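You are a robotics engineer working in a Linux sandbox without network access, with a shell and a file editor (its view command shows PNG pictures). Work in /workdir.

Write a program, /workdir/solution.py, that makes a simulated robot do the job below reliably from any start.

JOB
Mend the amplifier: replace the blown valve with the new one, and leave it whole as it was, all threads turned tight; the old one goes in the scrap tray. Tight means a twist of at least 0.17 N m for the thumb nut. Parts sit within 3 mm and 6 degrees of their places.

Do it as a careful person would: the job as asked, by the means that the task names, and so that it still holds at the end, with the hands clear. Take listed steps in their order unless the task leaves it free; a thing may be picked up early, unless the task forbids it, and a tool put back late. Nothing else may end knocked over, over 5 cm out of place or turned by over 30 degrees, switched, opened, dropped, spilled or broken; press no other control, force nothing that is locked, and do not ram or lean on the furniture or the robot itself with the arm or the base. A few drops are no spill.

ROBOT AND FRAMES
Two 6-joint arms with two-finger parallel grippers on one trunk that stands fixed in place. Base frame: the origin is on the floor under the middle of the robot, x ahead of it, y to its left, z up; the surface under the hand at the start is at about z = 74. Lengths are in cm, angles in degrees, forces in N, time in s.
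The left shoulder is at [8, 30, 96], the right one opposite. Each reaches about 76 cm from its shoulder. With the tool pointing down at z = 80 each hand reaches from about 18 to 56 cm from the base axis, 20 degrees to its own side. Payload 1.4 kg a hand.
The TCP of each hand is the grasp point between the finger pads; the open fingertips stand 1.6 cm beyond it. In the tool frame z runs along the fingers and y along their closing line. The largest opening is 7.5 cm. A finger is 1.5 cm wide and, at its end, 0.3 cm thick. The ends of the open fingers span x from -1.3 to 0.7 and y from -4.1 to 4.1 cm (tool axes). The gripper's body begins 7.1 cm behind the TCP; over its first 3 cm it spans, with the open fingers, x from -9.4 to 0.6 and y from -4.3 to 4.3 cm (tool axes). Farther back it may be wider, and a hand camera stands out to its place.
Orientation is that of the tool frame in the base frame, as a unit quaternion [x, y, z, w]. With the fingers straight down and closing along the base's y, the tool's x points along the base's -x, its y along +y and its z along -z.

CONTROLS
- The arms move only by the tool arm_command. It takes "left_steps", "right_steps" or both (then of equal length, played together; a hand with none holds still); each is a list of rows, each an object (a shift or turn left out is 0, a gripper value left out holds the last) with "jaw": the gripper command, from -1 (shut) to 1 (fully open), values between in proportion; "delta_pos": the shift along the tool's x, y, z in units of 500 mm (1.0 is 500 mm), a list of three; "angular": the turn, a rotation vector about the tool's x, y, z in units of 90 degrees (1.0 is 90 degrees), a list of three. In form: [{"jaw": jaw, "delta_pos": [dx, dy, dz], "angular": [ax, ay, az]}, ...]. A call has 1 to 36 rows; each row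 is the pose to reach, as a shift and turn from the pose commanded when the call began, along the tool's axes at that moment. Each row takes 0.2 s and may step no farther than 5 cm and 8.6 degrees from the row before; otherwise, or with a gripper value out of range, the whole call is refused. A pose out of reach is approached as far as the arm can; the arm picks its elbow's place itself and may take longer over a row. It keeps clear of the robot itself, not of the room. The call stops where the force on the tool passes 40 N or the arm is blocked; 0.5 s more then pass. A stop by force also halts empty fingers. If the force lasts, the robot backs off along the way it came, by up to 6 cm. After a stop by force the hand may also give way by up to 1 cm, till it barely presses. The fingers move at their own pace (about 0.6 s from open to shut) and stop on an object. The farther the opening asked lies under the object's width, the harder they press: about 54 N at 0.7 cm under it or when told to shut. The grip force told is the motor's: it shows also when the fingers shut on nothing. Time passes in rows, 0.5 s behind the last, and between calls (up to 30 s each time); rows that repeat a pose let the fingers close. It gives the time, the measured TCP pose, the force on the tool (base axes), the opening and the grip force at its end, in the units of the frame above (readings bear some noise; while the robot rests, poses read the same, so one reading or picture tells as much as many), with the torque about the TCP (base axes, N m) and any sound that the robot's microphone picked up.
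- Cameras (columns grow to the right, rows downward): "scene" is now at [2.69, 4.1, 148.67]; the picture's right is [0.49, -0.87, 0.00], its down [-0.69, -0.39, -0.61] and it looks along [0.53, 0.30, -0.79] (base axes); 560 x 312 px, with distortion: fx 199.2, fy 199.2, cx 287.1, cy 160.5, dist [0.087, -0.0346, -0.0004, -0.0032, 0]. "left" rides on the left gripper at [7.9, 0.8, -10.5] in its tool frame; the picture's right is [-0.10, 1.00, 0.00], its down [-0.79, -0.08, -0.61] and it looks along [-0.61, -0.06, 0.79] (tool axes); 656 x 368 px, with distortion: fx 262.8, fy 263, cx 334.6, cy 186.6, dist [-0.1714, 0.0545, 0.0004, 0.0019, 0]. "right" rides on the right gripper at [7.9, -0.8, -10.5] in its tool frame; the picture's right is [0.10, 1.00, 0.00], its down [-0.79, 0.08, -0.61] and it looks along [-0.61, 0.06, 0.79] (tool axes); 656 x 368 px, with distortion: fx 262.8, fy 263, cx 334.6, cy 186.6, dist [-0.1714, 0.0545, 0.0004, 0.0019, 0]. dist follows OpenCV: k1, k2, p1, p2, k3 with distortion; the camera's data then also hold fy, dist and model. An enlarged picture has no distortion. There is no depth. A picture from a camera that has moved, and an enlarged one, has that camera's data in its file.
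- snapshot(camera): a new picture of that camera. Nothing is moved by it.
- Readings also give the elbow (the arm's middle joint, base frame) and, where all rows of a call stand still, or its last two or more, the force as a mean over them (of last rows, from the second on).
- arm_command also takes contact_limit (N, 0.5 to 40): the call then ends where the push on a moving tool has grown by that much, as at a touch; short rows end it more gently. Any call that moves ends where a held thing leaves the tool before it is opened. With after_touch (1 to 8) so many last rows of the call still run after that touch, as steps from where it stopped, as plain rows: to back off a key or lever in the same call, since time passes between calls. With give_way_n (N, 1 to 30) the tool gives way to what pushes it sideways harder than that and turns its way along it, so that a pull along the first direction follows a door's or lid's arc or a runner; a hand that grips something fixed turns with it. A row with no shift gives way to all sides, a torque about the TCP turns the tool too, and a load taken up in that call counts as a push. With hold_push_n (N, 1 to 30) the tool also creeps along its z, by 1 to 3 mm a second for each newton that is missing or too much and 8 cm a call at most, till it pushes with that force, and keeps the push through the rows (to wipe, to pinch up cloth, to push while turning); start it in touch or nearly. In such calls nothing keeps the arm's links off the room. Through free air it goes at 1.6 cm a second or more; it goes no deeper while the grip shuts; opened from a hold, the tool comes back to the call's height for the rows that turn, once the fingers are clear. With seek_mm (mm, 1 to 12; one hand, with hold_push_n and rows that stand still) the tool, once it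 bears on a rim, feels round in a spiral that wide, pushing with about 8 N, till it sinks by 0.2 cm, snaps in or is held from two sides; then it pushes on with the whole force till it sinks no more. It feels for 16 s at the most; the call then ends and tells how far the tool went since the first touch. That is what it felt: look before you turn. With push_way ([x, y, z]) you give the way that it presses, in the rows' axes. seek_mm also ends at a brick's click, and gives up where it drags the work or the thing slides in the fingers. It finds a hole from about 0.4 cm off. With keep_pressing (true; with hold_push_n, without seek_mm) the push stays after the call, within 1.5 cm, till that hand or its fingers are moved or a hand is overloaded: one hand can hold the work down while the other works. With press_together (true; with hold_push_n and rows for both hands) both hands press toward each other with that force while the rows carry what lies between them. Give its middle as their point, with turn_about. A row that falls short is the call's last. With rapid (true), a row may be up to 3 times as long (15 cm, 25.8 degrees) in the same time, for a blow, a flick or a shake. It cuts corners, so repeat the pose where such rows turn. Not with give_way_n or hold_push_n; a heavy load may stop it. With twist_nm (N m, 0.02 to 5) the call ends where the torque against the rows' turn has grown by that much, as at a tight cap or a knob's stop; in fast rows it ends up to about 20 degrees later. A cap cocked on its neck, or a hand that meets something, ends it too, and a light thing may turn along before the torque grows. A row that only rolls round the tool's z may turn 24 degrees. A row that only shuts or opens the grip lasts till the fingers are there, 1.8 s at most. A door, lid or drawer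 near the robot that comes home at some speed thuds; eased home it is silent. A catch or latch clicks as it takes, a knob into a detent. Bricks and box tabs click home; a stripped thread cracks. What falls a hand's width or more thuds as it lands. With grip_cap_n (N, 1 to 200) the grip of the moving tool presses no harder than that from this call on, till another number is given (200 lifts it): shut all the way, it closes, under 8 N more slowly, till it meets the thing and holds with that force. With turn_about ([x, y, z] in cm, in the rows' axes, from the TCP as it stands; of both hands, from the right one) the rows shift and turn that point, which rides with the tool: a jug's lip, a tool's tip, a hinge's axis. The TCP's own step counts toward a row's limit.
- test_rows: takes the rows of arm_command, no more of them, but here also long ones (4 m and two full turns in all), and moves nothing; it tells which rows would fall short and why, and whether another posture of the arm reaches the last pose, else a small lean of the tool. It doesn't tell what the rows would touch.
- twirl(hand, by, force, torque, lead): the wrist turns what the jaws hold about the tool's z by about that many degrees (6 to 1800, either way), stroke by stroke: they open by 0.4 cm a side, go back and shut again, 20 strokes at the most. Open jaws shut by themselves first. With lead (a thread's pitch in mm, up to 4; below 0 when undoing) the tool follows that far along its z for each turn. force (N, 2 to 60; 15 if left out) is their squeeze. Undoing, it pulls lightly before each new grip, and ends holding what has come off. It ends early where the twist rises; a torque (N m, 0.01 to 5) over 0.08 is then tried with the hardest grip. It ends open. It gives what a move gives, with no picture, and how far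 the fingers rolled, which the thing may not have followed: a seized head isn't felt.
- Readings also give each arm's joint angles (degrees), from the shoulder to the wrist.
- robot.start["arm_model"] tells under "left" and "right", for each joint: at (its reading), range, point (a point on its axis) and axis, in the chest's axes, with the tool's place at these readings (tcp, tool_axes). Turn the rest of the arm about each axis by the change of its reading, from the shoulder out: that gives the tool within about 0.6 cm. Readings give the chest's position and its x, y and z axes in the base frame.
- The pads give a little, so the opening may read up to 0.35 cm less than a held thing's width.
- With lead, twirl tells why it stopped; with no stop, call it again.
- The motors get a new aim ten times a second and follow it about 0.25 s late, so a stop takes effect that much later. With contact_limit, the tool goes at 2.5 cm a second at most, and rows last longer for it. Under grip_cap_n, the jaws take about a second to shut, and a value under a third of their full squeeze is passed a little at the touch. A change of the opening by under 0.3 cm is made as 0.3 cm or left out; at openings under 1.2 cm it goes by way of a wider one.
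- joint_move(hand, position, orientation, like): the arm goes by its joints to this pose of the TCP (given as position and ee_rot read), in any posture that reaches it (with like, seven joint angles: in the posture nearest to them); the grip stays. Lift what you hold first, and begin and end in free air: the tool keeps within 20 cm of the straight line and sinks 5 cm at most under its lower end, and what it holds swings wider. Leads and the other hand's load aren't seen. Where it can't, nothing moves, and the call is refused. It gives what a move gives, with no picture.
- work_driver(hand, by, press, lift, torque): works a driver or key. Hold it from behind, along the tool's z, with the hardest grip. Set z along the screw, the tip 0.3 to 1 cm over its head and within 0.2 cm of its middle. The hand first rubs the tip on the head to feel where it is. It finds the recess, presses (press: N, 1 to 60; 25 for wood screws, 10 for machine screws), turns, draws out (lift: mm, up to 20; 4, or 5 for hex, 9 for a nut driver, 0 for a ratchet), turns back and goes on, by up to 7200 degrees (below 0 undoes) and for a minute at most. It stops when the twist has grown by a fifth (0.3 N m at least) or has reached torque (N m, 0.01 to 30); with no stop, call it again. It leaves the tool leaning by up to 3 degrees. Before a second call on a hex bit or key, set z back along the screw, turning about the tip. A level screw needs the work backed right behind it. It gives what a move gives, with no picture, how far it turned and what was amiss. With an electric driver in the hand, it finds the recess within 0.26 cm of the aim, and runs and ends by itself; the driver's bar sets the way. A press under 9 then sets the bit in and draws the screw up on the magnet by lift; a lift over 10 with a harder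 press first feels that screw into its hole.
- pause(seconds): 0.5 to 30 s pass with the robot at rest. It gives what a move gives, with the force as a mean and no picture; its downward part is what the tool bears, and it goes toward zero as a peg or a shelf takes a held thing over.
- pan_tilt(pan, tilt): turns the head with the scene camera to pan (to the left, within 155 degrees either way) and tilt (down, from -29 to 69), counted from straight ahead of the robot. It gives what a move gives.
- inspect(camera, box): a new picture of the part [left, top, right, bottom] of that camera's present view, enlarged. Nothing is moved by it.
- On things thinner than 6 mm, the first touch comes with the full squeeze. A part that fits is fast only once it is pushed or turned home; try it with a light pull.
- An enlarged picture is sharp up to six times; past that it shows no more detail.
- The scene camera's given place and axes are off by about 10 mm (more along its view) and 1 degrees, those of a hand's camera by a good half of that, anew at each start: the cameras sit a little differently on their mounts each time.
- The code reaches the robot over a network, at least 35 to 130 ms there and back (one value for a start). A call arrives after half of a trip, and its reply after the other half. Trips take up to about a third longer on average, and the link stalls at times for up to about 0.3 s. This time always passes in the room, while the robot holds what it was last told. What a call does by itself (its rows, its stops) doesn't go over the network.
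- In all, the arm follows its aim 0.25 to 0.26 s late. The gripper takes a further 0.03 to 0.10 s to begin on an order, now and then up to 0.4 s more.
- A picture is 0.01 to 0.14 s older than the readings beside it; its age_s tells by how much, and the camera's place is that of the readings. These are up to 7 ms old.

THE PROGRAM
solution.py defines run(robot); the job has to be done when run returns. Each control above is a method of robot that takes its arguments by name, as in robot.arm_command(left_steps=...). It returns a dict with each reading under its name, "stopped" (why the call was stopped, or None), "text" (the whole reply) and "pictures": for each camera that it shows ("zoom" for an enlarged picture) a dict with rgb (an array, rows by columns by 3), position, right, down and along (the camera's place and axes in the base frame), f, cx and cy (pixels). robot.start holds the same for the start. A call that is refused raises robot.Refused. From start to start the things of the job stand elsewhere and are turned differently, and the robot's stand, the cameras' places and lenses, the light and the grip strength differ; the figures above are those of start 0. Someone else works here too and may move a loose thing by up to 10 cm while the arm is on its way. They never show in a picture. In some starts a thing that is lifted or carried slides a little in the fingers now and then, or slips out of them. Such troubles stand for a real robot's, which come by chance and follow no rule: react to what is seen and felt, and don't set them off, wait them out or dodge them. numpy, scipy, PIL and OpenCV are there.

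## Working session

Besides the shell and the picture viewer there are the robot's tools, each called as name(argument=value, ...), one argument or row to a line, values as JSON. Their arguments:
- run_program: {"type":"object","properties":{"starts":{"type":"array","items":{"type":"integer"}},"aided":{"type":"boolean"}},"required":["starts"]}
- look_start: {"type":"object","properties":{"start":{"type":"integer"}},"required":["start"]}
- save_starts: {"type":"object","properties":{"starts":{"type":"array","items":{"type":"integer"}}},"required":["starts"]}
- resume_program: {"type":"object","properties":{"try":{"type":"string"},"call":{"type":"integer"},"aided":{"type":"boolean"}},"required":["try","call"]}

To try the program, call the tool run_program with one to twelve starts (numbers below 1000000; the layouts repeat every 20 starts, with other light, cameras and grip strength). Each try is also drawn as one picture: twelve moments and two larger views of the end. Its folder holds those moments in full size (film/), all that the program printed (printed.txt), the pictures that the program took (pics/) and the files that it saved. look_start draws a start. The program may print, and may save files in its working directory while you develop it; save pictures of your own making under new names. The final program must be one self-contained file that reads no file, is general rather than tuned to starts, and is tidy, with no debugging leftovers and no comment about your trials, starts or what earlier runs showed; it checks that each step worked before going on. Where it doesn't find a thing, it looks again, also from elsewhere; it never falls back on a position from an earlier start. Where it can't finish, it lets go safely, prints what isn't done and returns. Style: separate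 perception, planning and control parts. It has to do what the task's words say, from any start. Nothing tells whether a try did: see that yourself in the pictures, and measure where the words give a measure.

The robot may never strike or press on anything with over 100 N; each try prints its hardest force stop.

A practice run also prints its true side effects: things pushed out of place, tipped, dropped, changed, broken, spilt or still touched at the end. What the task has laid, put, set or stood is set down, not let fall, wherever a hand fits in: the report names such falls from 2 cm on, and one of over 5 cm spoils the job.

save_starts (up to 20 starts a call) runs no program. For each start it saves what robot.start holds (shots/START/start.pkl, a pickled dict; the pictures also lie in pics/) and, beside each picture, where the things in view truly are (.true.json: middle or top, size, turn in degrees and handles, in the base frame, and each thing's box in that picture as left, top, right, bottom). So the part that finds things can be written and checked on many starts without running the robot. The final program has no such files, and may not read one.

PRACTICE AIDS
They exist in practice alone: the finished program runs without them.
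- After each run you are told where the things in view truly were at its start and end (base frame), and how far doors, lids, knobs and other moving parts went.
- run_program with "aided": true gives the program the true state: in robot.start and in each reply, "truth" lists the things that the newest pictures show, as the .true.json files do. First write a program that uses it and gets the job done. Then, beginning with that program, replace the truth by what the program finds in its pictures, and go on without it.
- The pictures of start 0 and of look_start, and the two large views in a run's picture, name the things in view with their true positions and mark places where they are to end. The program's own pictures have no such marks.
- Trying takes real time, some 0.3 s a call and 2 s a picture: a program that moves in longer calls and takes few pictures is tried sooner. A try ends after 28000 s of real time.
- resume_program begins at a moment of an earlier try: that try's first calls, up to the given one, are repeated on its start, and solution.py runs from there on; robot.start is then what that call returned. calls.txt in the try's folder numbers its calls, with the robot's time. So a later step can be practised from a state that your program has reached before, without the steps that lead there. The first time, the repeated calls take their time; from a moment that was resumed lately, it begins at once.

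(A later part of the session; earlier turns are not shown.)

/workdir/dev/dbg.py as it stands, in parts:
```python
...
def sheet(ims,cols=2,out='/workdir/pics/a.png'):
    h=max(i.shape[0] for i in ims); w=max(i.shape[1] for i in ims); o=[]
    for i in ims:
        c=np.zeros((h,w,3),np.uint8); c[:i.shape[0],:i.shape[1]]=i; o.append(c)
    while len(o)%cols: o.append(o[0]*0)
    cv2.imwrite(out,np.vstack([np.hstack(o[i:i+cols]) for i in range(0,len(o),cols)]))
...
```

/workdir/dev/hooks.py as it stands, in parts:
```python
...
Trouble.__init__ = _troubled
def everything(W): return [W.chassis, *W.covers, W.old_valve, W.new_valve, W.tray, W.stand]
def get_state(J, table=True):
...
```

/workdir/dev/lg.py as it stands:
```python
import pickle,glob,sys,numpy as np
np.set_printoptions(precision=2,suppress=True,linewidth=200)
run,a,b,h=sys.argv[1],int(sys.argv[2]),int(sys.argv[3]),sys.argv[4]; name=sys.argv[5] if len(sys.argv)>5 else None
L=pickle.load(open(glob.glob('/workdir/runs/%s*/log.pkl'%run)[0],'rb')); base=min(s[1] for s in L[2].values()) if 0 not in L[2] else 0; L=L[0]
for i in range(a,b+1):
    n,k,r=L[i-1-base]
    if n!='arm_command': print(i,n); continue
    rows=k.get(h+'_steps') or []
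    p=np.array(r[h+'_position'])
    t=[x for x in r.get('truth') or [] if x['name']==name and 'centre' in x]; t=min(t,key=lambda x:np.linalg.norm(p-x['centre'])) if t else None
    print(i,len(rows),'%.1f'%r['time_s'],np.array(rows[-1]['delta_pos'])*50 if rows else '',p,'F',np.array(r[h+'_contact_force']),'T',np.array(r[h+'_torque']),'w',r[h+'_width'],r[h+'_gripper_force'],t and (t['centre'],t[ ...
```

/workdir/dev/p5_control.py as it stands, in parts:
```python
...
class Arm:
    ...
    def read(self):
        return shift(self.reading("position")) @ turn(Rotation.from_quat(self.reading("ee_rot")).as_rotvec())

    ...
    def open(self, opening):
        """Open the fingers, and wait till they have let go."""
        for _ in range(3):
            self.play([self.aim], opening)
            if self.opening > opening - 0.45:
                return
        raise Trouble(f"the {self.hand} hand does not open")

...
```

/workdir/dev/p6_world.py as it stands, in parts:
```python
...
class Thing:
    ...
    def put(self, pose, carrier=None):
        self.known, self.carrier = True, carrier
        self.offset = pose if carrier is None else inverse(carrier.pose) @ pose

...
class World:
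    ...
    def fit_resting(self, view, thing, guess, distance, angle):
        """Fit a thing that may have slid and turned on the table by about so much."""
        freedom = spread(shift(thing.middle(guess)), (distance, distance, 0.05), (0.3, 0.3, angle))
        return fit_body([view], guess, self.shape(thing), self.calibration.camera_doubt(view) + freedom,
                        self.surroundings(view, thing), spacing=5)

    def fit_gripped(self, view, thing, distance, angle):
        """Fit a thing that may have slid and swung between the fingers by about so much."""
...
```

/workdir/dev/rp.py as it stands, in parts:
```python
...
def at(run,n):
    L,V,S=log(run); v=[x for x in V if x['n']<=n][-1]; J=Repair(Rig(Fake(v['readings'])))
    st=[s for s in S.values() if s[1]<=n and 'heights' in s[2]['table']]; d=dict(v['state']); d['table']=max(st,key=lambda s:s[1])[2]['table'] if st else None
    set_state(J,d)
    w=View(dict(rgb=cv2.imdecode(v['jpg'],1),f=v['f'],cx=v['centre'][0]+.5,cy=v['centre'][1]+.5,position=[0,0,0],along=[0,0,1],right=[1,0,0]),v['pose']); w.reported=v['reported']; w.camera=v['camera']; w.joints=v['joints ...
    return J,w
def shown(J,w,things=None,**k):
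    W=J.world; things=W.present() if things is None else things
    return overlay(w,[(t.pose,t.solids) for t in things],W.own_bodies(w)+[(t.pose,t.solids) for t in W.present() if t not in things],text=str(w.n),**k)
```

run_program(
  starts=[6,3,14,7],
  aided=true,
)

```text
start 6: the program ran to its end; ended at 711 s after 495 calls; force stops 0; side effects: va keeper is still touched; picture: runs/022_start6/film.png
truly, at the start (base frame, cm): valve amplifier middle [46.1, 17.4, 82.6], turned -100.0 degrees; guard cage middle [42.4, 18.0, 85.7], turned -100.0 degrees; new valve middle [50.1, -14.4, 75.5], turned 80.0 degrees; valve shield middle [42.4, 18.0, 83.8], turned -100.0 degrees; thumb nut middle [43.5, 24.7, 90.6], turned -100.0 degrees; thumb nut middle [41.2, 11.3, 90.6], turned -100.0 degrees; scrap tray top [43.1, -5.1, 74.4], turned 7.0 degrees; transistor middle [44.7, -40.0, 74.7], turned -90.0 degrees; white jack socket middle [50.7, -39.8, 74.7], turned -90.0 degrees; transistor middle [38.7, -46.2, 74.7], turned -90.0 degrees; yellow potentiometer middle [44.7, -46.2, 75.7], turned -90.0 degrees; blue potentiometer middle [50.7, -46.2, 75.7], turned -90.0 degrees; valve stand middle [56.9, -15.2, 74.9], turned -90.0 degrees; pedal battery middle [37.7, -53.2, 74.8], turned -90.0 degrees; circuit board middle [49.2, -53.2, 75.6], turned -90.0 degrees; parts rest middle [49.2, -53.2, 74.6], turned -90.0 degrees
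truly, at the end (base frame, cm): valve amplifier middle [46.1, 17.4, 82.6], turned -100.0 degrees; keeper bar middle [42.7, 17.7, 94.3], turned -100.0 degrees; guard cage middle [38.8, 38.1, 80.3], turned 2.0 degrees; new valve middle [42.4, 18.0, 83.5], turned -92.0 degrees; valve shield middle [42.4, 18.0, 83.8], turned -100.0 degrees; thumb nut middle [52.8, 38.8, 74.6], turned 3.0 degrees; thumb nut middle [30.8, -0.8, 74.6], turned -113.0 degrees; blown valve middle [43.4, -5.0, 76.0], turned 100.0 degrees; scrap tray top [43.1, -5.1, 74.4], turned 7.0 degrees; pedal battery middle [37.7, -53.2, 74.8], turned -90.0 degrees; scrap tray middle [43.1, -5.1, 75.5], turned -173.0 degrees; transistor middle [38.7, -46.2, 74.7], turned -90.0 degrees; yellow potentiometer middle [44.7, -46.2, 75.7], turned -90.0 degrees; circuit board middle [49.2, -53.2, 75.6], turned -90.0 degrees; transistor middle [44.7, -40.0, 74.7], turned -90.0 degrees; parts rest middle [49.2, -53.2, 74.6], turned -90.0 degrees
While taking off the keeper bar: the keeper bar is not where it was.
While scrapping the blown valve: the scrap tray is not where it was.
While fitting the keeper bar: the keeper bar does not go on.
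enough

start 3: the program ran to its end; ended at 485 s after 327 calls; force stops 0; side effects: none; picture: runs/022_start3/film.png
truly, at the start (base frame, cm): valve amplifier middle [41.4, 11.6, 82.6], turned -74.0 degrees; guard cage middle [37.7, 10.6, 85.7], turned -74.0 degrees; new valve middle [64.3, -11.8, 75.5], turned 54.0 degrees; valve shield middle [37.7, 10.6, 83.8], turned -74.0 degrees; thumb nut middle [35.9, 17.1, 90.6], turned -74.0 degrees; thumb nut middle [39.6, 4.0, 90.6], turned -74.0 degrees; scrap tray top [37.7, -15.8, 74.4], turned 90.0 degrees; transistor middle [39.7, -40.0, 74.7], turned -90.0 degrees; white jack socket middle [45.7, -39.8, 74.7], turned -90.0 degrees; scrap tray middle [37.7, -15.8, 75.5], turned -90.0 degrees; black jack socket middle [51.7, -40.2, 74.7], turned -90.0 degrees; yellow potentiometer middle [39.7, -46.2, 75.7], turned -90.0 degrees; blue potentiometer middle [45.7, -46.2, 75.7], turned -90.0 degrees; valve stand middle [51.7, -15.2, 74.9], turned -90.0 degrees; red potentiometer middle [51.7, -46.2, 75.7], turned -90.0 degrees; circuit board middle [44.2, -53.2, 75.6], turned -90.0 degrees
truly, at the end (base frame, cm): valve amplifier middle [41.4, 11.6, 82.6], turned -74.0 degrees; keeper bar middle [26.3, 9.2, 74.4], turned -89.0 degrees; guard cage middle [35.3, 33.6, 80.3], turned -149.0 degrees; new valve middle [37.7, 10.6, 83.5], turned 133.0 degrees; valve shield middle [29.3, -2.2, 78.4], turned -104.0 degrees; thumb nut middle [49.7, 37.2, 74.6], turned 71.0 degrees; thumb nut middle [28.0, 37.8, 74.6], turned 63.0 degrees; blown valve middle [38.9, -15.0, 75.9], turned -10.0 degrees; scrap tray top [37.7, -15.8, 74.4], turned 90.0 degrees; pedal battery middle [32.7,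 -53.2, 74.8], turned -90.0 degrees; yellow potentiometer middle [39.7, -46.2, 75.7], turned -90.0 degrees; circuit board middle [44.2, -53.2, 75.6], turned -90.0 degrees; parts rest middle [44.2, -53.2, 74.6], turned -90.0 degrees; pedal base middle [44.2, -64.0, 75.0], turned -90.0 degrees; blue potentiometer middle [45.7, -46.2, 75.7], turned -90.0 degrees; white jack socket middle [45.7, -39.8, 74.7], turned -90.0 degrees
While fitting the new valve: the new valve did not come along.
While fitting the valve shield: the valve shield is not where it was.
While fitting the valve shield: found no way to move the valve shield.
enough

start 14: the program ran to its end; ended at 410 s after 267 calls; force stops 0; side effects: none; picture: runs/022_start14/film.png
truly, at the start (base frame, cm): valve amplifier middle [49.1, 7.7, 82.6], turned -109.0 degrees; guard cage middle [45.5, 9.0, 85.7], turned -109.0 degrees; new valve middle [65.2, 1.6, 75.6], turned -99.0 degrees; valve shield middle [45.5, 9.0, 83.8], turned -109.0 degrees; thumb nut middle [47.8, 15.4, 90.6], turned -109.0 degrees; thumb nut middle [43.3, 2.6, 90.6], turned -109.0 degrees; scrap tray top [52.7, -15.8, 74.4], turned 90.0 degrees; transistor middle [48.7, -46.2, 74.7], turned -90.0 degrees; scrap tray middle [52.7, -15.8, 75.5], turned -90.0 degrees; white jack socket middle [60.7, -39.8, 74.7], turned -90.0 degrees; pedal battery middle [47.7, -53.2, 74.8], turned -90.0 degrees; black jack socket middle [66.7, -40.2, 74.7], turned -90.0 degrees; circuit board middle [59.2, -53.2, 75.6], turned -90.0 degrees; parts rest middle [59.2, -53.2, 74.6], turned -90.0 degrees; valve stand middle [66.7, -15.2, 74.9], turned -90.0 degrees; pedal base middle [59.2, -64.0, 75.0], turned -90.0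 degrees
truly, at the end (base frame, cm): valve amplifier middle [49.1, 7.7, 82.6], turned -109.0 degrees; keeper bar middle [61.4, 35.5, 74.4], turned -60.0 degrees; guard cage middle [50.5, 32.8, 80.3], turned -30.0 degrees; new valve middle [64.2, -3.9, 75.6], turned -99.0 degrees; valve shield middle [43.8, 27.5, 78.4], turned -75.0 degrees; thumb nut middle [40.6, -6.7, 74.6], turned 131.0 degrees; thumb nut middle [48.0, 25.3, 74.6], turned -57.0 degrees; blown valve middle [54.2, -15.8, 76.0], turned -22.0 degrees; scrap tray top [52.7, -15.8, 74.4], turned 90.0 degrees; pedal battery middle [47.7, -53.2, 74.8], turned -90.0 degrees; transistor middle [48.7, -46.2, 74.7], turned -90.0 degrees; yellow potentiometer middle [54.7, -46.2, 75.7], turned -90.0 degrees; transistor middle [54.7, -40.0, 74.7], turned -90.0 degrees; circuit board middle [59.2, -53.2, 75.6], turned -90.0 degrees; parts rest middle [59.2, -53.2, 74.6], turned -90.0 degrees; pedal base middle [59.2, -64.0, 75.0], turned -90.0 degrees
While fitting the new valve: found no way to move the new valve.
While fitting the new valve: found no way to move the new valve.
While fitting the new valve: found no way to move the new valve.
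enough

start 7: the program ran to its end; ended at 507 s after 335 calls; force stops 0; side effects: va new is still touched; picture: runs/022_start7/film.png
truly, at the start (base frame, cm): valve amplifier middle [52.9, 12.4, 82.6], turned -82.0 degrees; guard cage middle [49.1, 11.9, 85.7], turned -82.0 degrees; new valve middle [61.8, -6.6, 75.6], turned 150.0 degrees; valve shield middle [49.1, 11.9, 83.8], turned -82.0 degrees; thumb nut middle [48.2, 18.7, 90.6], turned -82.0 degrees; thumb nut middle [50.0, 5.2, 90.6], turned -82.0 degrees; scrap tray top [42.2, -19.9, 74.4], turned -72.0 degrees; scrap tray middle [42.2, -19.9, 75.5], turned 108.0 degrees; valve stand middle [56.7, -25.2, 74.9], turned -90.0 degrees; transistor middle [44.7, -50.0, 74.7], turned -90.0 degrees; white jack socket middle [50.7, -49.8, 74.7], turned -90.0 degrees; black jack socket middle [56.7, -50.2, 74.7], turned -90.0 degrees; transistor middle [38.7, -56.2, 74.7], turned -90.0 degrees; yellow potentiometer middle [44.7, -56.2, 75.7], turned -90.0 degrees; blue potentiometer middle [50.7, -56.2, 75.7], turned -90.0 degrees; red potentiometer middle [56.7, -56.2, 75.7], turned -90.0 degrees
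truly, at the end (base frame, cm): valve amplifier middle [52.9, 12.4, 82.6], turned -82.0 degrees; keeper bar middle [44.2, 30.3, 74.4], turned 0.0 degrees; guard cage middle [34.9, 12.3, 80.3], turned -90.0 degrees; new valve middle [61.3, -5.4, 78.8], turned 59.0 degrees; valve shield middle [39.4, -3.5, 78.4], turned -135.0 degrees; thumb nut middle [32.4, -7.8, 74.6], turned -51.0 degrees; thumb nut middle [33.0, 26.3, 74.6], turned -75.0 degrees; blown valve middle [43.0, -19.7, 75.9], turned 18.0 degrees; scrap tray top [42.2, -19.9, 74.4], turned -72.0 degrees; valve stand middle [56.7, -25.2, 74.9], turned -90.0 degrees; leaflet middle [83.3, -2.6, 87.3], turned -82.0 degrees; scrap tray middle [42.2, -19.9, 75.5], turned 108.0 degrees; black jack socket middle [56.7, -50.2, 74.7], turned -90.0 degrees
While taking off the guard cage: the guard cage did not come along.
While fitting the new valve: something keeps the fingers from the new valve.
While fitting the new valve: the new valve did not come along.
enough
```

```bash
cd /workdir/dev && cat > tr.sh <<'EOF'
#!/bin/bash
# tr.sh run from_step to_step [grep -v pattern]
awk -v a=$2 -v b=$3 '/== step/{s=$NF} s>=a&&s<=b' /workdir/runs/$1*/trace.txt | grep -v "${4:-travel\|observe_amp.*fit 0.[789]}" | sed 's/  */ /g; s/\[ /[/g; s/ \]/]/g; s/thumb nut/nut/g; s/keeper bar/bar/g; s/guard cage/cage/g; s/valve shield/shield/g; s/blown valve/old/g; s/new valve/new/g; s/scrap tray/tray/g' | cut -c1-${W:-150}
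EOF
chmod +x tr.sh; ./tr.sh 022_start6 2 10
```

```text
 98 171.9 == step 2
 98 171.9 take_off(nut)
 98 171.9 unscrew(nut)
 98 171.9 strokes(nut, None) -> (l0,325,545) 
 98 171.9 grasp(nut, l0, @[41.7 10.2 89.9])
 107 183.3 close 30 width 2.31 grip 26.6
 107 183.3 -> True nut at [41.67 10.18 90.57] err [0.47 -1.12 -0.03] tilt 0.0/0 
 109 183.3 fit_gripped(view109, nut, 0.25, 2.50) -> fit 0.75/179 
 109 183.3 bias [-0.02 -0.01 0.02 -0.06 -0.43 0.01] nut at [41.7 10.16 90.56] err [0.5 -1.14 -0.04] tilt 0.0/0
 110 186.1 stroke (545,200) off [-0.02 0. 0.09] w 2.29 tz -0.11 [(90.7, 10.0, 0)] h 0.03
 115 194.0 stroke (545,200) off [0.17 -0.34 0.06] w 2.29 tz -0.12 [(90.7, -132.0, 0)] h 0.09
 118 201.2 stroke (545,30) off [0.01 0.11 -0.01] w 2.33 tz -0.13 [(90.8, 80.0, 0)] h 0.15
 121 208.5 stroke (545,30) off [-0.04 0.11 -0.05] w 2.35 tz -0.17 [(90.9, -65.0, 0)] h 0.21
 125 216.8 stroke (545,30) off [0.03 0.24 -0.15] w 2.33 tz -0.14 [(90.9, 156.0, 0)] h 0.28
 129 225.1 stroke (545,30) off [-0.08 0.09 -0.21] w 2.33 tz -0.13 [(91.0, 15.0, 0)] h 0.34
 134 233.5 stroke (545,30) off [0.17 0.06 -0.1] w 2.31 tz -0.14 [(91.0, -129.0, 0)] h 0.40
 138 241.6 stroke (545,30) off [-0.04 0. 0.01] w 2.31 tz -0.10 [(91.1, 87.0, 0)] h 0.46
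 141 249.4 stroke (545,30) off [0.02 -0.05 0.06] w 2.33 tz -0.04 [(91.2, -57.0, 0)] h 0.52
 144 257.4 stroke (545,30) off [-0.04 -0.04 -0.05] w 2.31 tz -0.12 [(91.2, 159.0, 0)] h 0.58
 146 260.2 comes_off() -> False 
 149 267.5 stroke (545,30) off [-0.05 -0.05 0.01] w 2.31 tz -0.06 [(91.6, 15.0, 2)] h 0.60
 152 271.6 comes_off() -> True 
 152 271.6 transfer(nut, .) -> l0 cost 0.4 
 152 271.6 bring(nut, .)
 152 271.6 transfer(nut, .) -> l0 cost 0.4 
 154 274.0 fit_gripped(view154, nut, 0.25, 2.50) -> fit 0.69/165 
 154 274.0 fit_gripped(view154, nut, 0.80, 12) -> fit 0.71/165 
 154 274.0 sight_load(left, nut) -> nut at [31.03 -2.27 79.62] err [0.23 -1.27 0.02] tilt 1.1/1 
 154 274.0 set_down(left, nut, @[31. -2. 74.4])
 160 282.0 release(left, nut) -> nut at [30.97 -2.12 74.72] err [0.17 -1.32 0.12] tilt 0.1/0 
 160 282.0 -> nut at [30.97 -2.12 74.72] err [0.17 -1.32 0.12] tilt 0.1/0 
 161 282.0 fit_resting(view161, nut, @[31. -2.1 74.1], 0.60, 4) -> fit 0.81/204 
 161 282.0 sight(left, nut) -> nut at [30.91 -2.23 74.6] err [0.11 -1.43 -0.] tilt 0.3/0 
 161 282.0 == step 3
 161 282.0 take_off(cage)
 161 282.0 transfer(cage, .) -> l14 cost 2.9 
 161 282.0 bring(cage, .)
 161 282.0 transfer(cage, .) -> l14 cost 2.9 
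 161 282.0 grasp(cage, l14, @[43.1 16.8 79.3])
 170 293.6 close 200 width 4.75 grip 54.3
 170 293.6 -> True cage at [43.09 16.87 85.61] err [0.69 -1.23 -0.09] tilt 0.0/0 
 172 293.6 fit_gripped(view172, cage, 0.25, 2.50) -> fit 0.79/538 
 172 293.6 bias [0.02 0.02 -0. 0.05 -0.06 0.07] cage at [43.1 16.89 85.61] err [0.7 -1.21 -0.09] tilt 0.0/0
 172 293.6 lift(left, cage)
 174 298.6 -> cage at [42.8 17.27 98.52] err [0.8 -1.03 0.02] tilt 1.3/2 
 174 298.6 transfer(cage, .) -> l14 cost 0.6 
 176 304.2 fit_gripped(view176, cage, 0.25, 2.50) -> fit 0.71/541 
 176 304.2 fit_gripped(view176, cage, 0.80, 12) -> fit 0.71/541 
 176 304.2 sight_load(left, cage) -> cage at [39.81 37.73 84.97] err [1.11 -0.57 0.07] tilt 0.6/2 
 176 304.2 set_down(left, cage, @[40. 38. 74.4])
 182 312.8 release(left, cage) -> cage at [39.72 37.79 80.42] err [0.92 -0.31 0.12] tilt 0.8/0 
 182 312.8 -> cage at [39.72 37.79 80.42] err [0.92 -0.31 0.12] tilt 0.8/0 
 183 312.8 fit_resting(view183, cage, @[39.7 37.7 74.1], 0.60, 4) -> fit 0.70/376 
 183 312.8 fit_resting(view183, cage, @[39.7 37.7 74.], 0.80, 8) -> fit 0.70/376 
 183 312.8 sight(left, cage) -> cage at [39.86 37.49 80.28] err [1.06 -0.61 -0.02] tilt 0.2/0 cpu 1.5
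 183 312.8 == step 4
 183 312.8 take_off(bar)
 183 312.8 transfer(bar, .) -> l14 cost 6.3 
 183 312.8 bring(bar, .)
 183 312.8 transfer(bar, .) -> l14 cost 6.3 
 183 312.8 grasp(bar, l14, @[43.1 16.9 88.1])
 192 324.1 close 35 width 1.72 grip 32.0
 192 324.1 -> True bar at [43.04 16.85 88.5] err [0.64 -1.15 -0.1] tilt 0.0/1 
 194 324.1 fit_gripped(view194, bar, 0.25, 2.50) -> fit 0.95/94 
 194 324.1 bias [-0.03 0. 0.04 -0.05 1.37 0.25] bar at [43.01 16.83 88.51] err [0.61 -1.17 -0.09] tilt 0.0/1
 194 324.1 lift(left, bar)
 196 327.2 -> bar at [42.8 16.81 92.47] err [0.4 -1.09 -0.03] tilt 1.7/2 
 196 327.2 transfer(bar, .) -> l14 cost 0.3 
 199 336.2 fit_gripped(view199, bar, 0.25, 2.50) -> fit 0.86/83 
 199 336.2 sight_load(left, bar) -> bar at [31.95 9.71 79.56] err [0.25 -1.29 0.06] tilt 0.4/0 
 199 336.2 set_down(left, bar, @[32. 10. 74.4])
 205 344.2 release(left, bar) -> bar at [32.03 10.02 74.47] err [0.23 -1.18 0.07] tilt 0.4/0 
 205 344.2 -> bar at [32.03 10.02 74.47] err [0.23 -1.18 0.07] tilt 0.4/0 
 206 344.2 fit_resting(view206, bar, @[32. 10. 74.1], 0.60, 4) -> fit 0.45/76 
 206 344.2 !! TROUBLE the bar is not where it was
 206 344.2 recover(bar)
 206 344.2 back_off()
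 212 353.2 survey((amplifier,bar))
 217 354.6 fit_resting(view217, bar, @[32. 9.7 74.], 0.80, 8) -> fit 1.00/157 
 217 354.6 find_in(view215, bar) -> bar at [32.23 10.33 74.41] err [0.43 -0.87 0.01] tilt 0.0/0 
 217 354.6 take_off(bar)
 217 354.6 == step 5
 217 354.6 take_off(shield)
 217 354.6 transfer(shield, .) -> l16 cost 1.5 
 217 354.6 bring(shield, .)
 217 354.6 transfer(shield, .) -> l16 cost 1.5 
 217 354.6 grasp(shield, l16, @[43. 16.8 79.3])
 226 366.9 close 30 width 3.89 grip 26.2
 226 366.9 -> True shield at [43.03 16.83 83.7] err [0.63 -1.17 -0.1] tilt 0.0/0 
 228 366.9 fit_gripped(view228, shield, 0.25, 2.50) -> fit 0.59/104 
 228 366.9 bias [0. 0. 0. 0. 0. 0.] shield at [43.04 16.82 83.69] err [0.64 -1.18 -0.11] tilt 0.0/0
 228 366.9 lift(left, shield)
 229 369.1 heard pop
 229 369.1 push -8 moved [0.1 -1.24 -0.1] [0.23 -0.05 1.34] F [-2.6 0.5 -1.4]
 231 373.2 -> shield at [42.93 16.86 96.45] err [0.73 -1.14 -0.05] tilt 0.3/1 
 231 373.2 transfer(shield, .) -> l16 cost 0.2 
 233 375.3 fit_gripped(view233, shield, 0.25, 2.50) -> fit 0.57/101 
 233 375.3 fit_gripped(view233, shield, 0.80, 12) -> fit 0.57/101 
 233 375.3 sight_load(left, shield) -> shield at [34.02 28.87 83.19] err [1.22 -0.63 -0.11] tilt 1.5/1 
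 233 375.3 set_down(left, shield, @[34. 29. 74.4])
 239 383.5 release(left, shield) -> shield at [33.94 28.94 78.31] err [1.24 -0.66 -0.09] tilt 0.4/0 
 239 383.5 -> shield at [33.94 28.94 78.31] err [1.24 -0.66 -0.09] tilt 0.4/0 
 240 383.5 fit_resting(view240, shield, @[33.9 28.9 73.9], 0.60, 4) -> fit 0.58/121 
 240 383.5 fit_resting(view240, shield, @[33.9 28.9 74.], 0.80, 8) -> fit 0.57/121 
 240 383.5 sight(left, shield) -> shield at [33.9 28.92 78.3] err [1.2 -0.68 -0.1] tilt 0.5/0 
 240 383.5 == step 6
 240 383.5 scrap(old)
 240 383.5 bring(old, .)
 240 383.5 transfer(old, .) -> l1 cost 9.5 cpu 1.6
 240 383.5 grasp(old, l1, @[43. 16.8 79.4])
 249 397.1 close 25 width 2.77 grip 26.9
 249 397.1 -> True old at [43.03 16.79 83.29] err [0.63 -1.21 -0.21] tilt 0.0/0 
 251 397.1 fit_gripped(view251, old, 0.25, 2.50) -> fit 0.69/51 
 251 397.1 bias [0.02 0.01 0.05 -0.12 0.35 0.07] old at [43.03 16.79 83.29] err [0.63 -1.21 -0.21] tilt 0.0/0
 251 397.1 lift(left, old)
 252 399.4 push -8 moved [-0.19 -0.29 0.14] [0.06 -0.01 0.02] F [-1. -0.1 -8.5]
 253 401.2 heard pop
 253 401.2 push -13 moved [-3.43 -5.31 2.92] [1.67 -1.46 3.43] F [0.3 0.7 -0.8]
 255 404.3 -> old at [42.87 16.68 90.09] err [0.47 -1.32 -0.11] tilt 0.8/1 
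 255 404.3 transfer(old, .) -> l1 cost 7.8 cpu 1.6
 257 412.8 fit_resting(view257, tray, @[43. -6.3 73.9], 0.60, 4) -> fit 0.00/0 
 257 412.8 !! TROUBLE the tray is not where it was
 257 412.8 recover(old)
 257 412.8 back_off()
 259 414.6 survey((amplifier,tray))
 263 415.7 find_in(view262, tray) -> tray at [43.03 -6.26 75.39] err [-0.07 -1.16 -0.11] tilt 0.1/0 
 266 418.7 find_in(view266, tray) -> tray at [43.03 -6.26 75.39] err [-0.07 -1.16 -0.11] tilt 0.1/0 
 269 421.4 find_in(view269, tray) -> tray at [43.03 -6.26 75.39] err [-0.07 -1.16 -0.11] tilt 0.1/0 
 273 433.5 fit_resting(view273, tray, @[42.6 -6.3 74.], 0.80, 8) -> fit 0.43/103 
 273 433.5 find_in(view272, tray) -> tray at [43.03 -6.26 75.39] err [-0.07 -1.16 -0.11] tilt 0.1/0 cpu 2.9
 276 438.2 fit_resting(view276, tray, @[44. -6.2 74.], 0.80, 8) -> fit 0.72/142 
 276 438.2 find_in(view275, tray) -> tray at [43.02 -6.18 75.19] err [-0.08 -1.08 -0.31] tilt 0.5/0 cpu 3.5
 276 438.2 scrap(old)
 276 438.2 bring(old, .)
 276 438.2 transfer(old, .) -> l1 cost 7.8 cpu 1.6
 279 454.8 fit_resting(view279, tray, @[43. -6.2 73.7], 0.60, 4) -> fit 0.66/11 
 279 454.8 sight(scene, tray) -> tray at [43.23 -6.49 75.2] err [0.13 -1.39 -0.3] tilt 0.5/0 
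 280 454.8 fit_gripped(view280, old, 0.25, 2.50) -> fit 0.86/122 
 280 454.8 sight_load(left, old) -> old at [43.27 -5.88 80.85] err [-0.03 -1.38 -0.15] tilt 55.0/58 
 280 454.8 set_down(left, old, @[46.4 -5. 74.9])
 285 461.7 release(left, old) -> old at [43.47 -6.49 76.94] err [0.07 -1.49 0.94] tilt 61.7/92 
 285 461.7 -> old at [43.47 -6.49 76.94] err [0.07 -1.49 0.94] tilt 61.7/92 
 288 471.1 tray_is_filled(view288) -> True 
 288 471.1 == step 7
 288 471.1 fit_part(new)
 288 471.1 bring(new, ., None)
 288 471.1 transfer(new, .) -> r29>l0 cost 14.9 
 288 471.1 grasp(new, r29, @[45.6 -15.6 75.5])
 290 475.3 fit_resting(view290, new, @[45.6 -15.6 75.5], 0.60, 4) -> fit 0.95/161 
 290 475.3 sight(right, new) -> new at [49.53 -15.59 74.96] err [-0.57 -1.19 -0.54] tilt 92.3/92 
 294 480.3 close 25 width 3.08 grip 20.4
 294 480.3 -> True new at [49.53 -15.59 74.96] err [-0.57 -1.19 -0.54] tilt 92.3/92 
 294 480.3 lift(right, new)
 296 483.0 -> new at [49.02 -15.72 78.64] err [-0.48 -1.12 -0.46] tilt 93.5/93 
 296 483.0 transfer(new, .) -> r29>l0 cost 14.8 
 296 483.0 hand_over(new, r29, l0)
 297 483.0 fit_gripped(view297, new, 0.25, 2.50) -> fit 0.82/110 
 297 483.0 sight_load(right, new) -> new at [48.99 -15.73 78.74] err [-0.51 -1.13 -0.36] tilt 93.2/93 
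 306 498.8 close 25 width 2.79 grip 26.8
 308 501.7 transfer(new, .) -> l0 cost 0.9 
 309 506.4 mate(left, new, @[43. 16.8 79.4])
 312 509.3 fit_gripped(view312, new, 0.25, 2.50) -> fit 0.81/120 
 312 509.3 sight_load(left, new) -> new at [42.89 16.49 90.55] err [0.69 -1.41 -0.45] tilt 0.3/2 
 324 522.4 -> new at [43.02 16.8 83.29] err [0.62 -1.3 -0.41] tilt 0.0/2 
 324 522.4 press_home(left, new)
 325 523.7 close 40 width 2.77 grip 31.8
 326 525.5 push 12 moved [0.02 0.25 -0.18] [-0.01 0.16 -0.13] F [-0.8 0.9 10.6]
 327 527.3 heard snap
 327 527.3 push 21 moved [-0.1 0.94 0.05] [0. 0.09 -0.32] F [1.7 -2. 19.3]
 328 529.1 push 0 moved [-0.44 0.33 0.11] [0.07 -0.07 -0.19] F [4.2 -3.4 0.2]
 331 532.4 release(left, new, amplifier) -> new at [43.02 16.8 83.29] err [0.62 -1.2 -0.21] tilt 0.0/0 
 331 532.4 check_seated(left, new)
 333 532.4 fit_seated(view333, new) -> fit 0.82/123 
 333 532.4 == step 8
 333 532.4 fit_part(shield)
 333 532.4 bring(shield, ., l16)
 333 532.4 transfer(shield, .) -> l16 cost -4.5 
 333 532.4 grasp(shield, l16, @[33.9 29. 73.9])
 335 537.1 fit_resting(view335, shield, @[33.9 29. 73.9], 0.60, 4) -> fit 0.56/122 
 335 537.1 fit_resting(view335, shield, @[33.9 29.1 74.], 0.80, 8) -> fit 0.56/123 
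 335 537.1 sight(left, shield) -> shield at [33.89 29.1 78.28] err [1.19 -0.5 -0.12] tilt 0.8/0 
 342 544.6 close 30 width 3.89 grip 26.3
 342 544.6 -> True shield at [33.89 29.1 78.28] err [1.19 -0.6 -0.12] tilt 0.8/0 
 342 544.6 lift(left, shield)
 344 547.2 -> shield at [33.62 29.25 82.38] err [1.12 -0.55 -0.12] tilt 1.0/0 
 344 547.2 transfer(shield, .) -> l16 cost 1.2 
 344 547.2 mate(left, shield, @[43. 16.8 79.3])
 347 549.4 fit_gripped(view347, shield, 0.25, 2.50) -> fit 0.52/100 
 347 549.4 fit_gripped(view347, shield, 0.80, 12) -> fit 0.52/100 
 347 549.4 sight_load(left, shield) -> shield at [42.73 16.93 96.76] err [0.73 -1.17 -0.14] tilt 0.2/0 
 368 572.1 -> shield at [43.04 16.79 83.69] err [0.64 -1.21 -0.21] tilt 0.0/0 
 368 572.1 press_home(left, shield)
 369 572.9 close 40 width 3.89 grip 32.0
 370 574.7 push 12 moved [-0.18 0.27 0.01] [-0.07 0.15 -0.08] F [0.3 0. 12.2]
 371 576.5 push 21 moved [-0.59 0.57 0.07] [-0.14 0.24 -0.16] F [1.5 -0.8 20.4]
 372 578.4 heard snap
 372 578.4 push 27 moved [-0.48 1.6 0.15] [-0.5 0.43 -0.67] F [-0.5 0. 24.6]
 373 580.2 push 0 moved [-0.23 -0.12 0.05] [0.03 0.03 -0.11] F [-0.8 0.3 -1.2]
 376 583.4 release(left, shield, amplifier) -> shield at [43.04 16.79 83.69] err [0.64 -1.21 -0.11] tilt 0.0/0 
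 376 583.4 check_seated(left, shield)
 378 583.4 fit_seated(view378, shield) -> fit 0.59/132 
 378 583.4 == step 9
 378 583.4 fit_part(bar)
 378 583.4 bring(bar, ., l14)
 378 583.4 transfer(bar, .) -> l14 cost 4.1 
 378 583.4 grasp(bar, l14, @[32.2 10.3 74.])
 380 588.5 fit_resting(view380, bar, @[32.2 10.3 74.], 0.60, 4) -> fit 0.68/115 
 380 588.5 sight(left, bar) -> bar at [32.04 10.31 74.4] err [0.24 -0.89 -0.] tilt 0.2/0 
 386 594.6 close 35 width 1.72 grip 31.6
 386 594.6 -> True bar at [32.04 10.31 74.4] err [0.24 -0.89 -0.] tilt 0.2/0 
 386 594.6 lift(left, bar)
 388 597.2 -> bar at [31.86 10.4 78.32] err [0.16 -0.9 0.02] tilt 0.9/1 
 388 597.2 transfer(bar, .) -> l14 cost 5.4 
 388 597.2 mate(left, bar, @[43.1 16.8 88.1])
 392 606.4 fit_gripped(view392, bar, 0.25, 2.50) -> fit 0.93/92 
 392 606.4 sight_load(left, bar) -> bar at [43.37 16.62 93.63] err [0.57 -0.98 0.03] tilt 1.0/1 
 405 618.8 missed([-0.03 0.01]) -> None 
 411 625.0 missed([0.01 0.01]) -> None 
 417 631.1 missed([0.03 -0.05]) -> None 
 423 637.2 missed([0.02 0.]) -> None 
 429 643.6 missed([0.02 0.02]) -> None 
 435 650.0 missed([-0.04 0.02]) -> None 
 441 656.1 missed([-0.08 -0.03]) -> None 
 447 662.2 missed([0.03 0.]) -> None 
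 453 668.6 missed([0.01 0.]) -> None 
 459 674.9 missed([0.03 0.01]) -> None 
 465 681.2 missed([0.02 0.01]) -> None 
 471 687.6 missed([-0.01 0.02]) -> None 
 477 693.9 missed([0.01 -0.]) -> None 
 483 700.2 missed([-0.04 0.03]) -> None 
 489 706.4 !! TROUBLE the bar does not go on
 489 706.4 recover(bar)
 489 706.4 back_off()
 491 708.8 survey((amplifier))
```

```bash
cd /workdir/dev && python3 lg.py 022_start6 393 418 left "keeper bar" | cut -c1-170; cat > t.py <<'EOF'
exec(open('rp.py').read())
ims=[]
for n,k in ((206,'bar'),(228,'shield'),(233,'shield'),(240,'shield'),(392,'bar'),(251,'old_valve')):
    J,w=at('022_start6',n); W=J.world; t=getattr(W,k)
    f=W.fit_resting(w,t,t.pose,.6,4) if t.carrier is None else W.fit_gripped(w,t,.25,2.5); t.put(f.pose)
    ims.append(shown(J,w,[t],scale=1,spacing=6))
sheet(ims,2)
EOF
OMP_NUM_THREADS=1 python3 t.py
```

```text
393 1 607.6 [-0.11  0.17 -0.06] [42.4  17.96 94.69] F [-5.6 -0.5 -1.4] T [ 0.12 -0.08  0.11] w 1.72 30.9 ([42.5, 17.8, 93.4], -100.0, 0)  
394 3 608.8 [-0.27 -0.08  1.36] [42.36 18.   93.69] F [ 0.2 -0.4  0.6] T [0.02 0.06 0.03] w 1.72 31.2 ([42.4, 17.9, 92.4], -100.0, 0)  
395 2 609.9 [-0.01 -0.02  0.09] [42.37 17.98 93.56] F [ 0.  -0.3  0.7] T [0.01 0.03 0.04] w 1.72 31.5 ([42.5, 17.8, 92.2], -100.0, 0)  
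396 inspect
397 1 610.9 [-0.08  0.05  0.03] [42.33 17.98 93.5 ] F [ 0.2 -1.   0.8] T [0.05 0.   0.05] w 1.72 31.1 ([42.4, 17.9, 92.2], -100.0, 0)  
398 1 611.7 [-0.04 -0.    0.18] [42.37 17.96 93.29] F [ 7.4 -0.1  3.7] T [0.06 0.1  0.  ] w 1.72 31.3 ([42.4, 17.9, 92.0], -100.0, 0)  
399 3 612.9 [-0.24 -0.06  1.26] [42.26 18.02 92.13] F [ 0.  -0.8  0.2] T [0.04 0.07 0.01] w 1.72 31.4 ([42.4, 18.0, 90.8], -100.0, 0)  
400 1 613.7 [ 0.01 -0.01 -0.01] [42.26 18.02 92.12] F [-0.4  0.7 -0.2] T [0.02 0.1  0.  ] w 1.72 31.6 ([42.4, 18.0, 90.8], -100.0, 0)  
401 1 614.7 [ 0.02 -0.07  0.09] [42.39 18.11 91.94] F [ 9.2 -1.3  0.6] T [0.02 0.16 0.03] w 1.72 31.9 ([42.4, 18.0, 90.6], -100.0, 0)  
402 1 615.6 [ 0.16  0.02 -0.04] [42.28 17.98 91.75] F [-1.4 -0.9 -0.3] T [0.04 0.02 0.08] w 1.72 31.6 ([42.4, 17.9, 90.4], -100.0, 0)  
403 1 616.4 [ 0.07 -0.04 -0.25] [42.25 17.9  91.79] F [-0.4 -0.5 -0.9] T [-0.02 -0.03 -0.03] w 1.72 31.2 ([42.4, 17.9, 90.4], -100.0, 0)  
404 1 617.2 [-0.   -0.06 -0.23] [42.33 17.95 91.97] F [-0.3  0.7 -1.1] T [-0.01 -0.08 -0.01] w 1.72 31.9 ([42.5, 17.9, 90.6], -100.0, 0)  
405 5 618.8 [-0.27 -0.07  1.36] [42.34 17.95 91.7 ] F [2.5 0.1 5.2] T [ 0.26 -0.08  0.08] w 1.72 31.0 ([42.5, 17.9, 90.4], -100.0, 0)  
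406 3 620.0 [ 0.38  0.07 -1.41] [42.29 17.89 92.16] F [ 1.7 -0.3 -1.4] T [ 0.01 -0.06  0.04] w 1.72 31.8 ([42.4, 17.9, 90.8], -100.0, 0)  
407 1 620.9 [ 0.03 -0.05  0.05] [42.31 17.89 92.26] F [2.2 0.6 0.5] T [-0.02 -0.03  0.05] w 1.72 31.8 ([42.4, 17.9, 90.9], -100.0, 0)  
408 1 621.7 [ 0.02 -0.04  0.14] [42.31 17.89 92.25] F [-0.8  0.9 -0.5] T [-0.08  0.    0.03] w 1.72 32.0 ([42.4, 17.9, 90.9], -100.0, 0)  
409 1 622.5 [ 0.02 -0.03  0.13] [42.32 17.87 92.16] F [-1.  -0.1 -0.4] T [-0.06  0.04 -0.02] w 1.72 32.0 ([42.5, 17.9, 90.8], -100.0, 0)  
410 1 623.3 [ 0.03 -0.02  0.04] [42.33 17.87 92.15] F [1.1 0.8 0.1] T [ 0.07  0.06 -0.03] w 1.72 31.3 ([42.5, 17.9, 90.8], -100.0, 0)  
411 5 625.0 [-0.29 -0.05  1.37] [42.34 17.89 91.68] F [5.6 1.  6.8] T [ 0.27  0.   -0.01] w 1.72 30.9 ([42.5, 17.9, 90.4], -100.0, 0)  
412 3 626.2 [ 0.25  0.18 -1.34] [42.29 17.9  91.73] F [-1.2  0.8 -2.3] T [ 0.   -0.01  0.  ] w 1.72 31.7 ([42.4, 17.9, 90.4], -100.0, 1)  
413 1 627.0 [ 0.09  0.08 -0.31] [42.26 17.88 91.95] F [-2.3  1.1 -1.4] T [ 0.   -0.07  0.05] w 1.72 32.1 ([42.4, 17.9, 90.6], -100.0, 0)  
414 1 627.8 [ 0.03  0.05 -0.12] [42.25 17.89 91.95] F [-0.3  1.6 -1.2] T [-0.04 -0.03  0.03] w 1.72 31.4 ([42.4, 17.9, 90.6], -100.0, 0)  
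415 1 628.6 [ 0.04  0.04 -0.12] [42.24 18.01 92.35] F [ 4.4 -0.3 -1.2] T [ 0.02 -0.15  0.07] w 1.72 31.4 ([42.4, 17.9, 91.0], -100.0, 0)  
416 1 629.5 [ 0.07 -0.01  0.25] [42.29 17.87 92.32] F [-0.4  1.2  0.4] T [-0.01  0.04  0.  ] w 1.72 31.0 ([42.4, 17.9, 91.0], -100.0, 0)  
417 5 631.1 [-0.29 -0.08  1.37] [42.28 17.87 91.67] F [4.2 1.1 7.2] T [0.18 0.05 0.02] w 1.72 31.5 ([42.4, 17.9, 90.4], -100.0, 0)  
418 3 632.3 [ 0.32 -0.18 -1.35] [42.28 17.87 92.12] F [-2.3  0.2 -1.8] T [ 0.01 -0.06  0.04] w 1.72 31.4 ([42.4, 17.9, 90.8], -100.0, 0)  
```

View /workdir/pics/a.png

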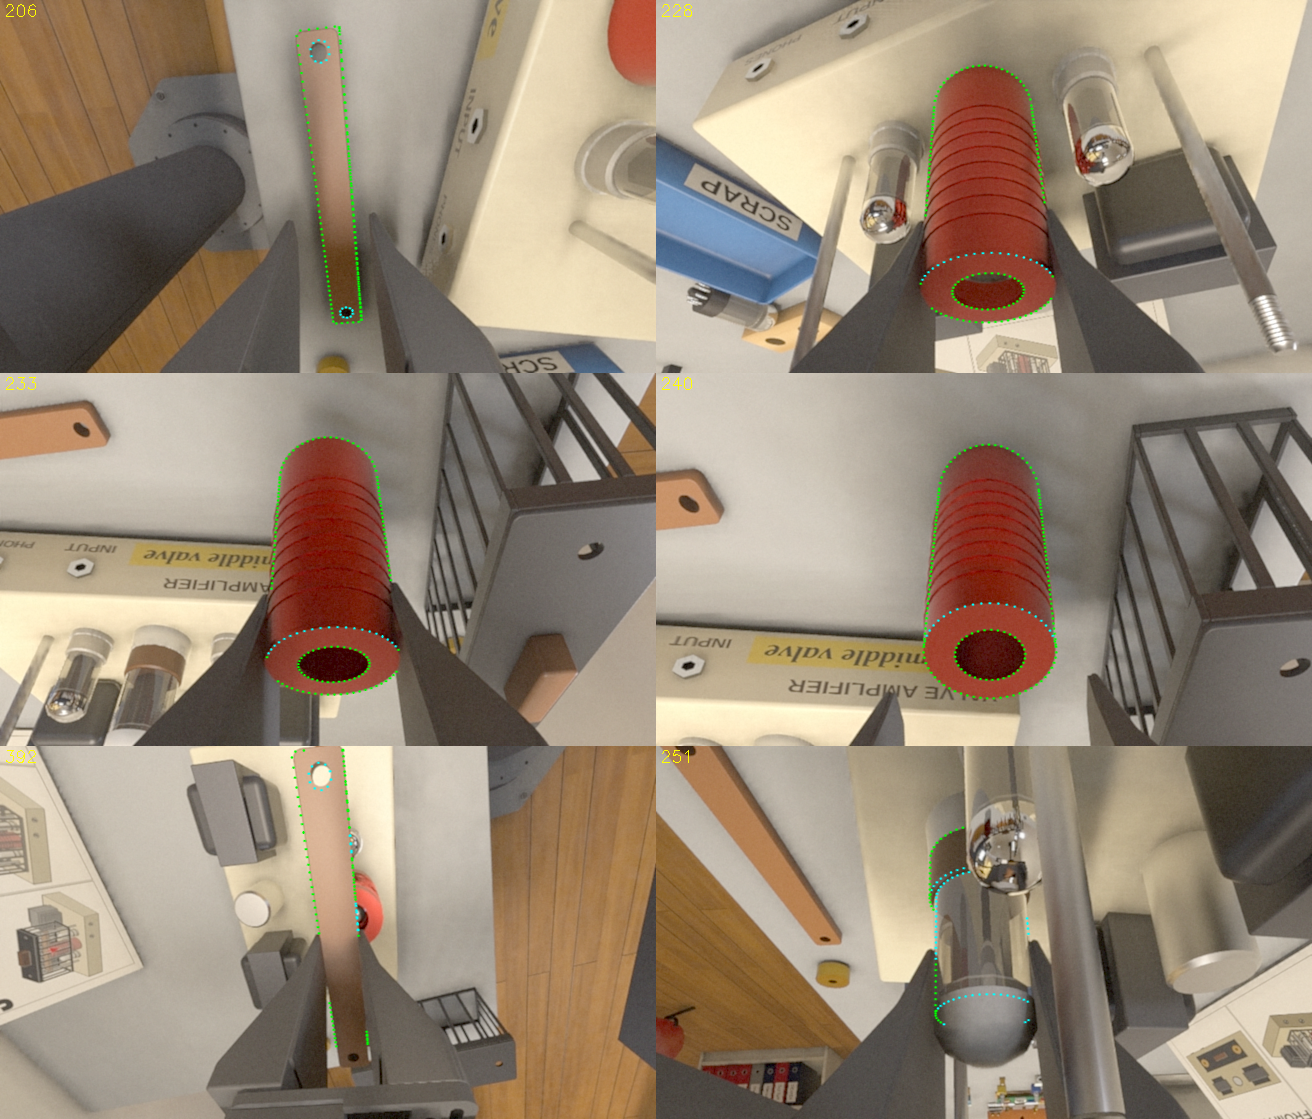

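```bash
cd /workdir/dev && ./tr.sh 022_start3 6 10 "travel\|observe_amp.*fit 0.[789]\|close\|bring\|^ *[0-9]* *[0-9.]* *-> " | tail -62; echo; ./tr.sh 022_start14 7 10 | head -40
```

```text
 230 361.7 lift(right, old)
 231 363.9 push -8 moved [0.16 -0.35 0.06] [0.11 0.03 0.19] F [-1.2 0. -7.7]
 232 365.6 heard pop
 232 365.6 push -13 moved [5.47 -10.71 -4.12] [2.43 3.14 6.48] F [-2.2 -1.3 -0.7]
 234 368.6 transfer(old, .) -> r1 cost 5.9 
 236 377.0 fit_resting(view236, tray, @[38.1 -16.2 73.7], 0.60, 4) -> fit 0.80/130 
 236 377.0 fit_resting(view236, tray, @[38.1 -15.6 74.], 0.80, 8) -> fit 0.80/130 
 236 377.0 sight(scene, tray) -> tray at [38.29 -16.28 75.25] err [0.59 -0.48 -0.25] tilt 0.3/0 
 237 377.0 fit_gripped(view237, old, 0.25, 2.50) -> fit 0.81/120 
 237 377.0 sight_load(right, old) -> old at [37.96 -15.96 81.02] err [0.26 -0.36 -0.88] tilt 59.6/64 
 237 377.0 set_down(right, old, @[38.4 -12.8 74.9])
 243 384.5 release(right, old) -> old at [38.21 -16.06 76.12] err [-0.69 -1.06 0.22] tilt 62.3/92 
 245 387.7 tray_is_filled(view245) -> True 
 245 387.7 == step 7
 245 387.7 fit_part(new)
 245 387.7 transfer(new, .) -> r30>l0 cost 23.6 
 245 387.7 grasp(new, r30, @[61.3 -10.6 75.6])
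 247 392.3 fit_resting(view247, new, @[61.3 -10.6 75.6], 0.60, 4) -> fit 0.92/159 
 247 392.3 sight(right, new) -> new at [64.65 -12.7 74.86] err [0.35 -0.9 -0.64] tilt 92.4/92 
 249 393.4 fit_resting(view249, new, @[61.2 -10.8 75.], 0.60, 4) -> fit 0.81/151 
 249 393.4 sight(right, new) -> new at [64.64 -12.8 74.85] err [0.34 -1. -0.65] tilt 92.4/92 
 257 400.9 lift(right, new)
 259 403.6 !! TROUBLE the new did not come along
 259 403.6 recover(new)
 259 403.6 back_off()
 261 405.3 survey((amplifier))
 265 406.3 fit_part(new)
 265 406.3 transfer(new, .) -> r30>l0 cost 14.4 
 265 406.3 hand_over(new, r30, l0)
 266 406.3 fit_gripped(view266, new, 0.25, 2.50) -> fit 0.84/145 
 266 406.3 sight_load(right, new) -> new at [63.09 -13.34 76.63] err [0.39 -0.94 -0.47] tilt 94.8/94 
 277 426.5 transfer(new, .) -> l0 cost 0.4 
 278 432.5 mate(left, new, @[38.8 10.2 79.4])
 281 436.4 fit_gripped(view281, new, 0.25, 2.50) -> fit 0.82/125 
 281 436.4 sight_load(left, new) -> new at [38.69 10.55 90.59] err [0.99 -0.45 -0.41] tilt 0.8/2 
 296 451.7 press_home(left, new)
 298 454.8 push 12 moved [-0.08 0.46 -0.17] [-0.03 0.13 -0.09] F [-1.1 -0.4 11.5]
 299 456.5 heard snap
 299 456.5 push 21 moved [-0.15 0.68 0.08] [-0.06 0.15 -0.28] F [0. 0.3 19.8]
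 300 458.3 push 0 moved [-0.31 0.08 0.1] [-0.01 -0.02 -0.16] F [1.1 -1.3 -0.2]
 303 461.5 release(left, new, amplifier) -> new at [38.78 10.23 83.33] err [1.08 -0.37 -0.17] tilt 0.0/0 
 303 461.5 check_seated(left, new)
 305 461.5 fit_seated(view305, new) -> fit 0.82/107 
 305 461.5 == step 8
 305 461.5 fit_part(shield)
 305 461.5 transfer(shield, .) -> l10 cost -3.7 
 305 461.5 grasp(shield, l10, @[30.4 -2.9 74.1])
 307 466.6 fit_resting(view307, shield, @[30.4 -2.9 74.1], 0.60, 4) -> fit 0.54/112 
 307 466.6 fit_resting(view307, shield, @[30.3 -1.9 74.], 0.80, 8) -> fit 0.58/121 
 307 466.6 !! TROUBLE the shield is not where it was
 307 466.6 recover(shield)
 307 466.6 back_off()
 313 473.6 survey((amplifier,shield))
 317 474.7 find_in(view316, shield) -> shield at [30.34 -2.83 78.47] err [1.04 -0.63 0.07] tilt 0.4/0 cpu 2.4
 321 479.3 fit_resting(view321, shield, @[30. -2. 74.], 0.80, 8) -> fit 0.77/113 
 321 479.3 find_in(view320, shield) -> shield at [29.86 -1.94 78.46] err [0.56 0.26 0.06] tilt 0.2/0 cpu 2.6
 321 479.3 fit_part(shield)
 321 479.3 transfer(shield, .) -> None 
 321 479.3 !! TROUBLE found no way to move the shield
 321 479.3 recover(shield)
 321 479.3 back_off()
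 323 483.7 survey((amplifier))

 246 387.6 == step 7
 246 387.6 fit_part(new)
 246 387.6 bring(new, ., None)
 246 387.6 transfer(new, .) -> r9 cost 16.2 
 246 387.6 grasp(new, r9, @[65. 6. 75.7])
 248 393.3 fit_resting(view248, new, @[65. 6. 75.7], 0.60, 4) -> fit 0.14/24 
 248 393.3 fit_resting(view248, new, @[61. -5.3 75.6], 0.80, 8) -> fit 0.63/134 
 248 393.3 sight(right, new) -> new at [63.81 0.52 75.23] err [-0.39 4.42 -0.37] tilt 91.6/92 
 248 393.3 -> False new at [63.81 0.52 75.23] err [-0.39 4.42 -0.37] tilt 91.6/92 
 248 393.3 transfer(new, .) -> None 
 248 393.3 !! TROUBLE found no way to move the new
 248 393.3 recover(new)
 248 393.3 back_off()
 251 400.9 survey((amplifier))
 255 402.0 fit_part(new)
 255 402.0 bring(new, ., None)
 255 402.0 transfer(new, .) -> None 
 255 402.0 !! TROUBLE found no way to move the new
 255 402.0 recover(new)
 255 402.0 back_off()
 257 404.6 survey((amplifier))
 261 405.8 fit_part(new)
 261 405.8 bring(new, ., None)
 261 405.8 transfer(new, .) -> None 
 261 405.8 !! TROUBLE found no way to move the new
 261 405.8 recover(new)
 261 405.8 back_off()
 263 408.4 survey((amplifier))
```

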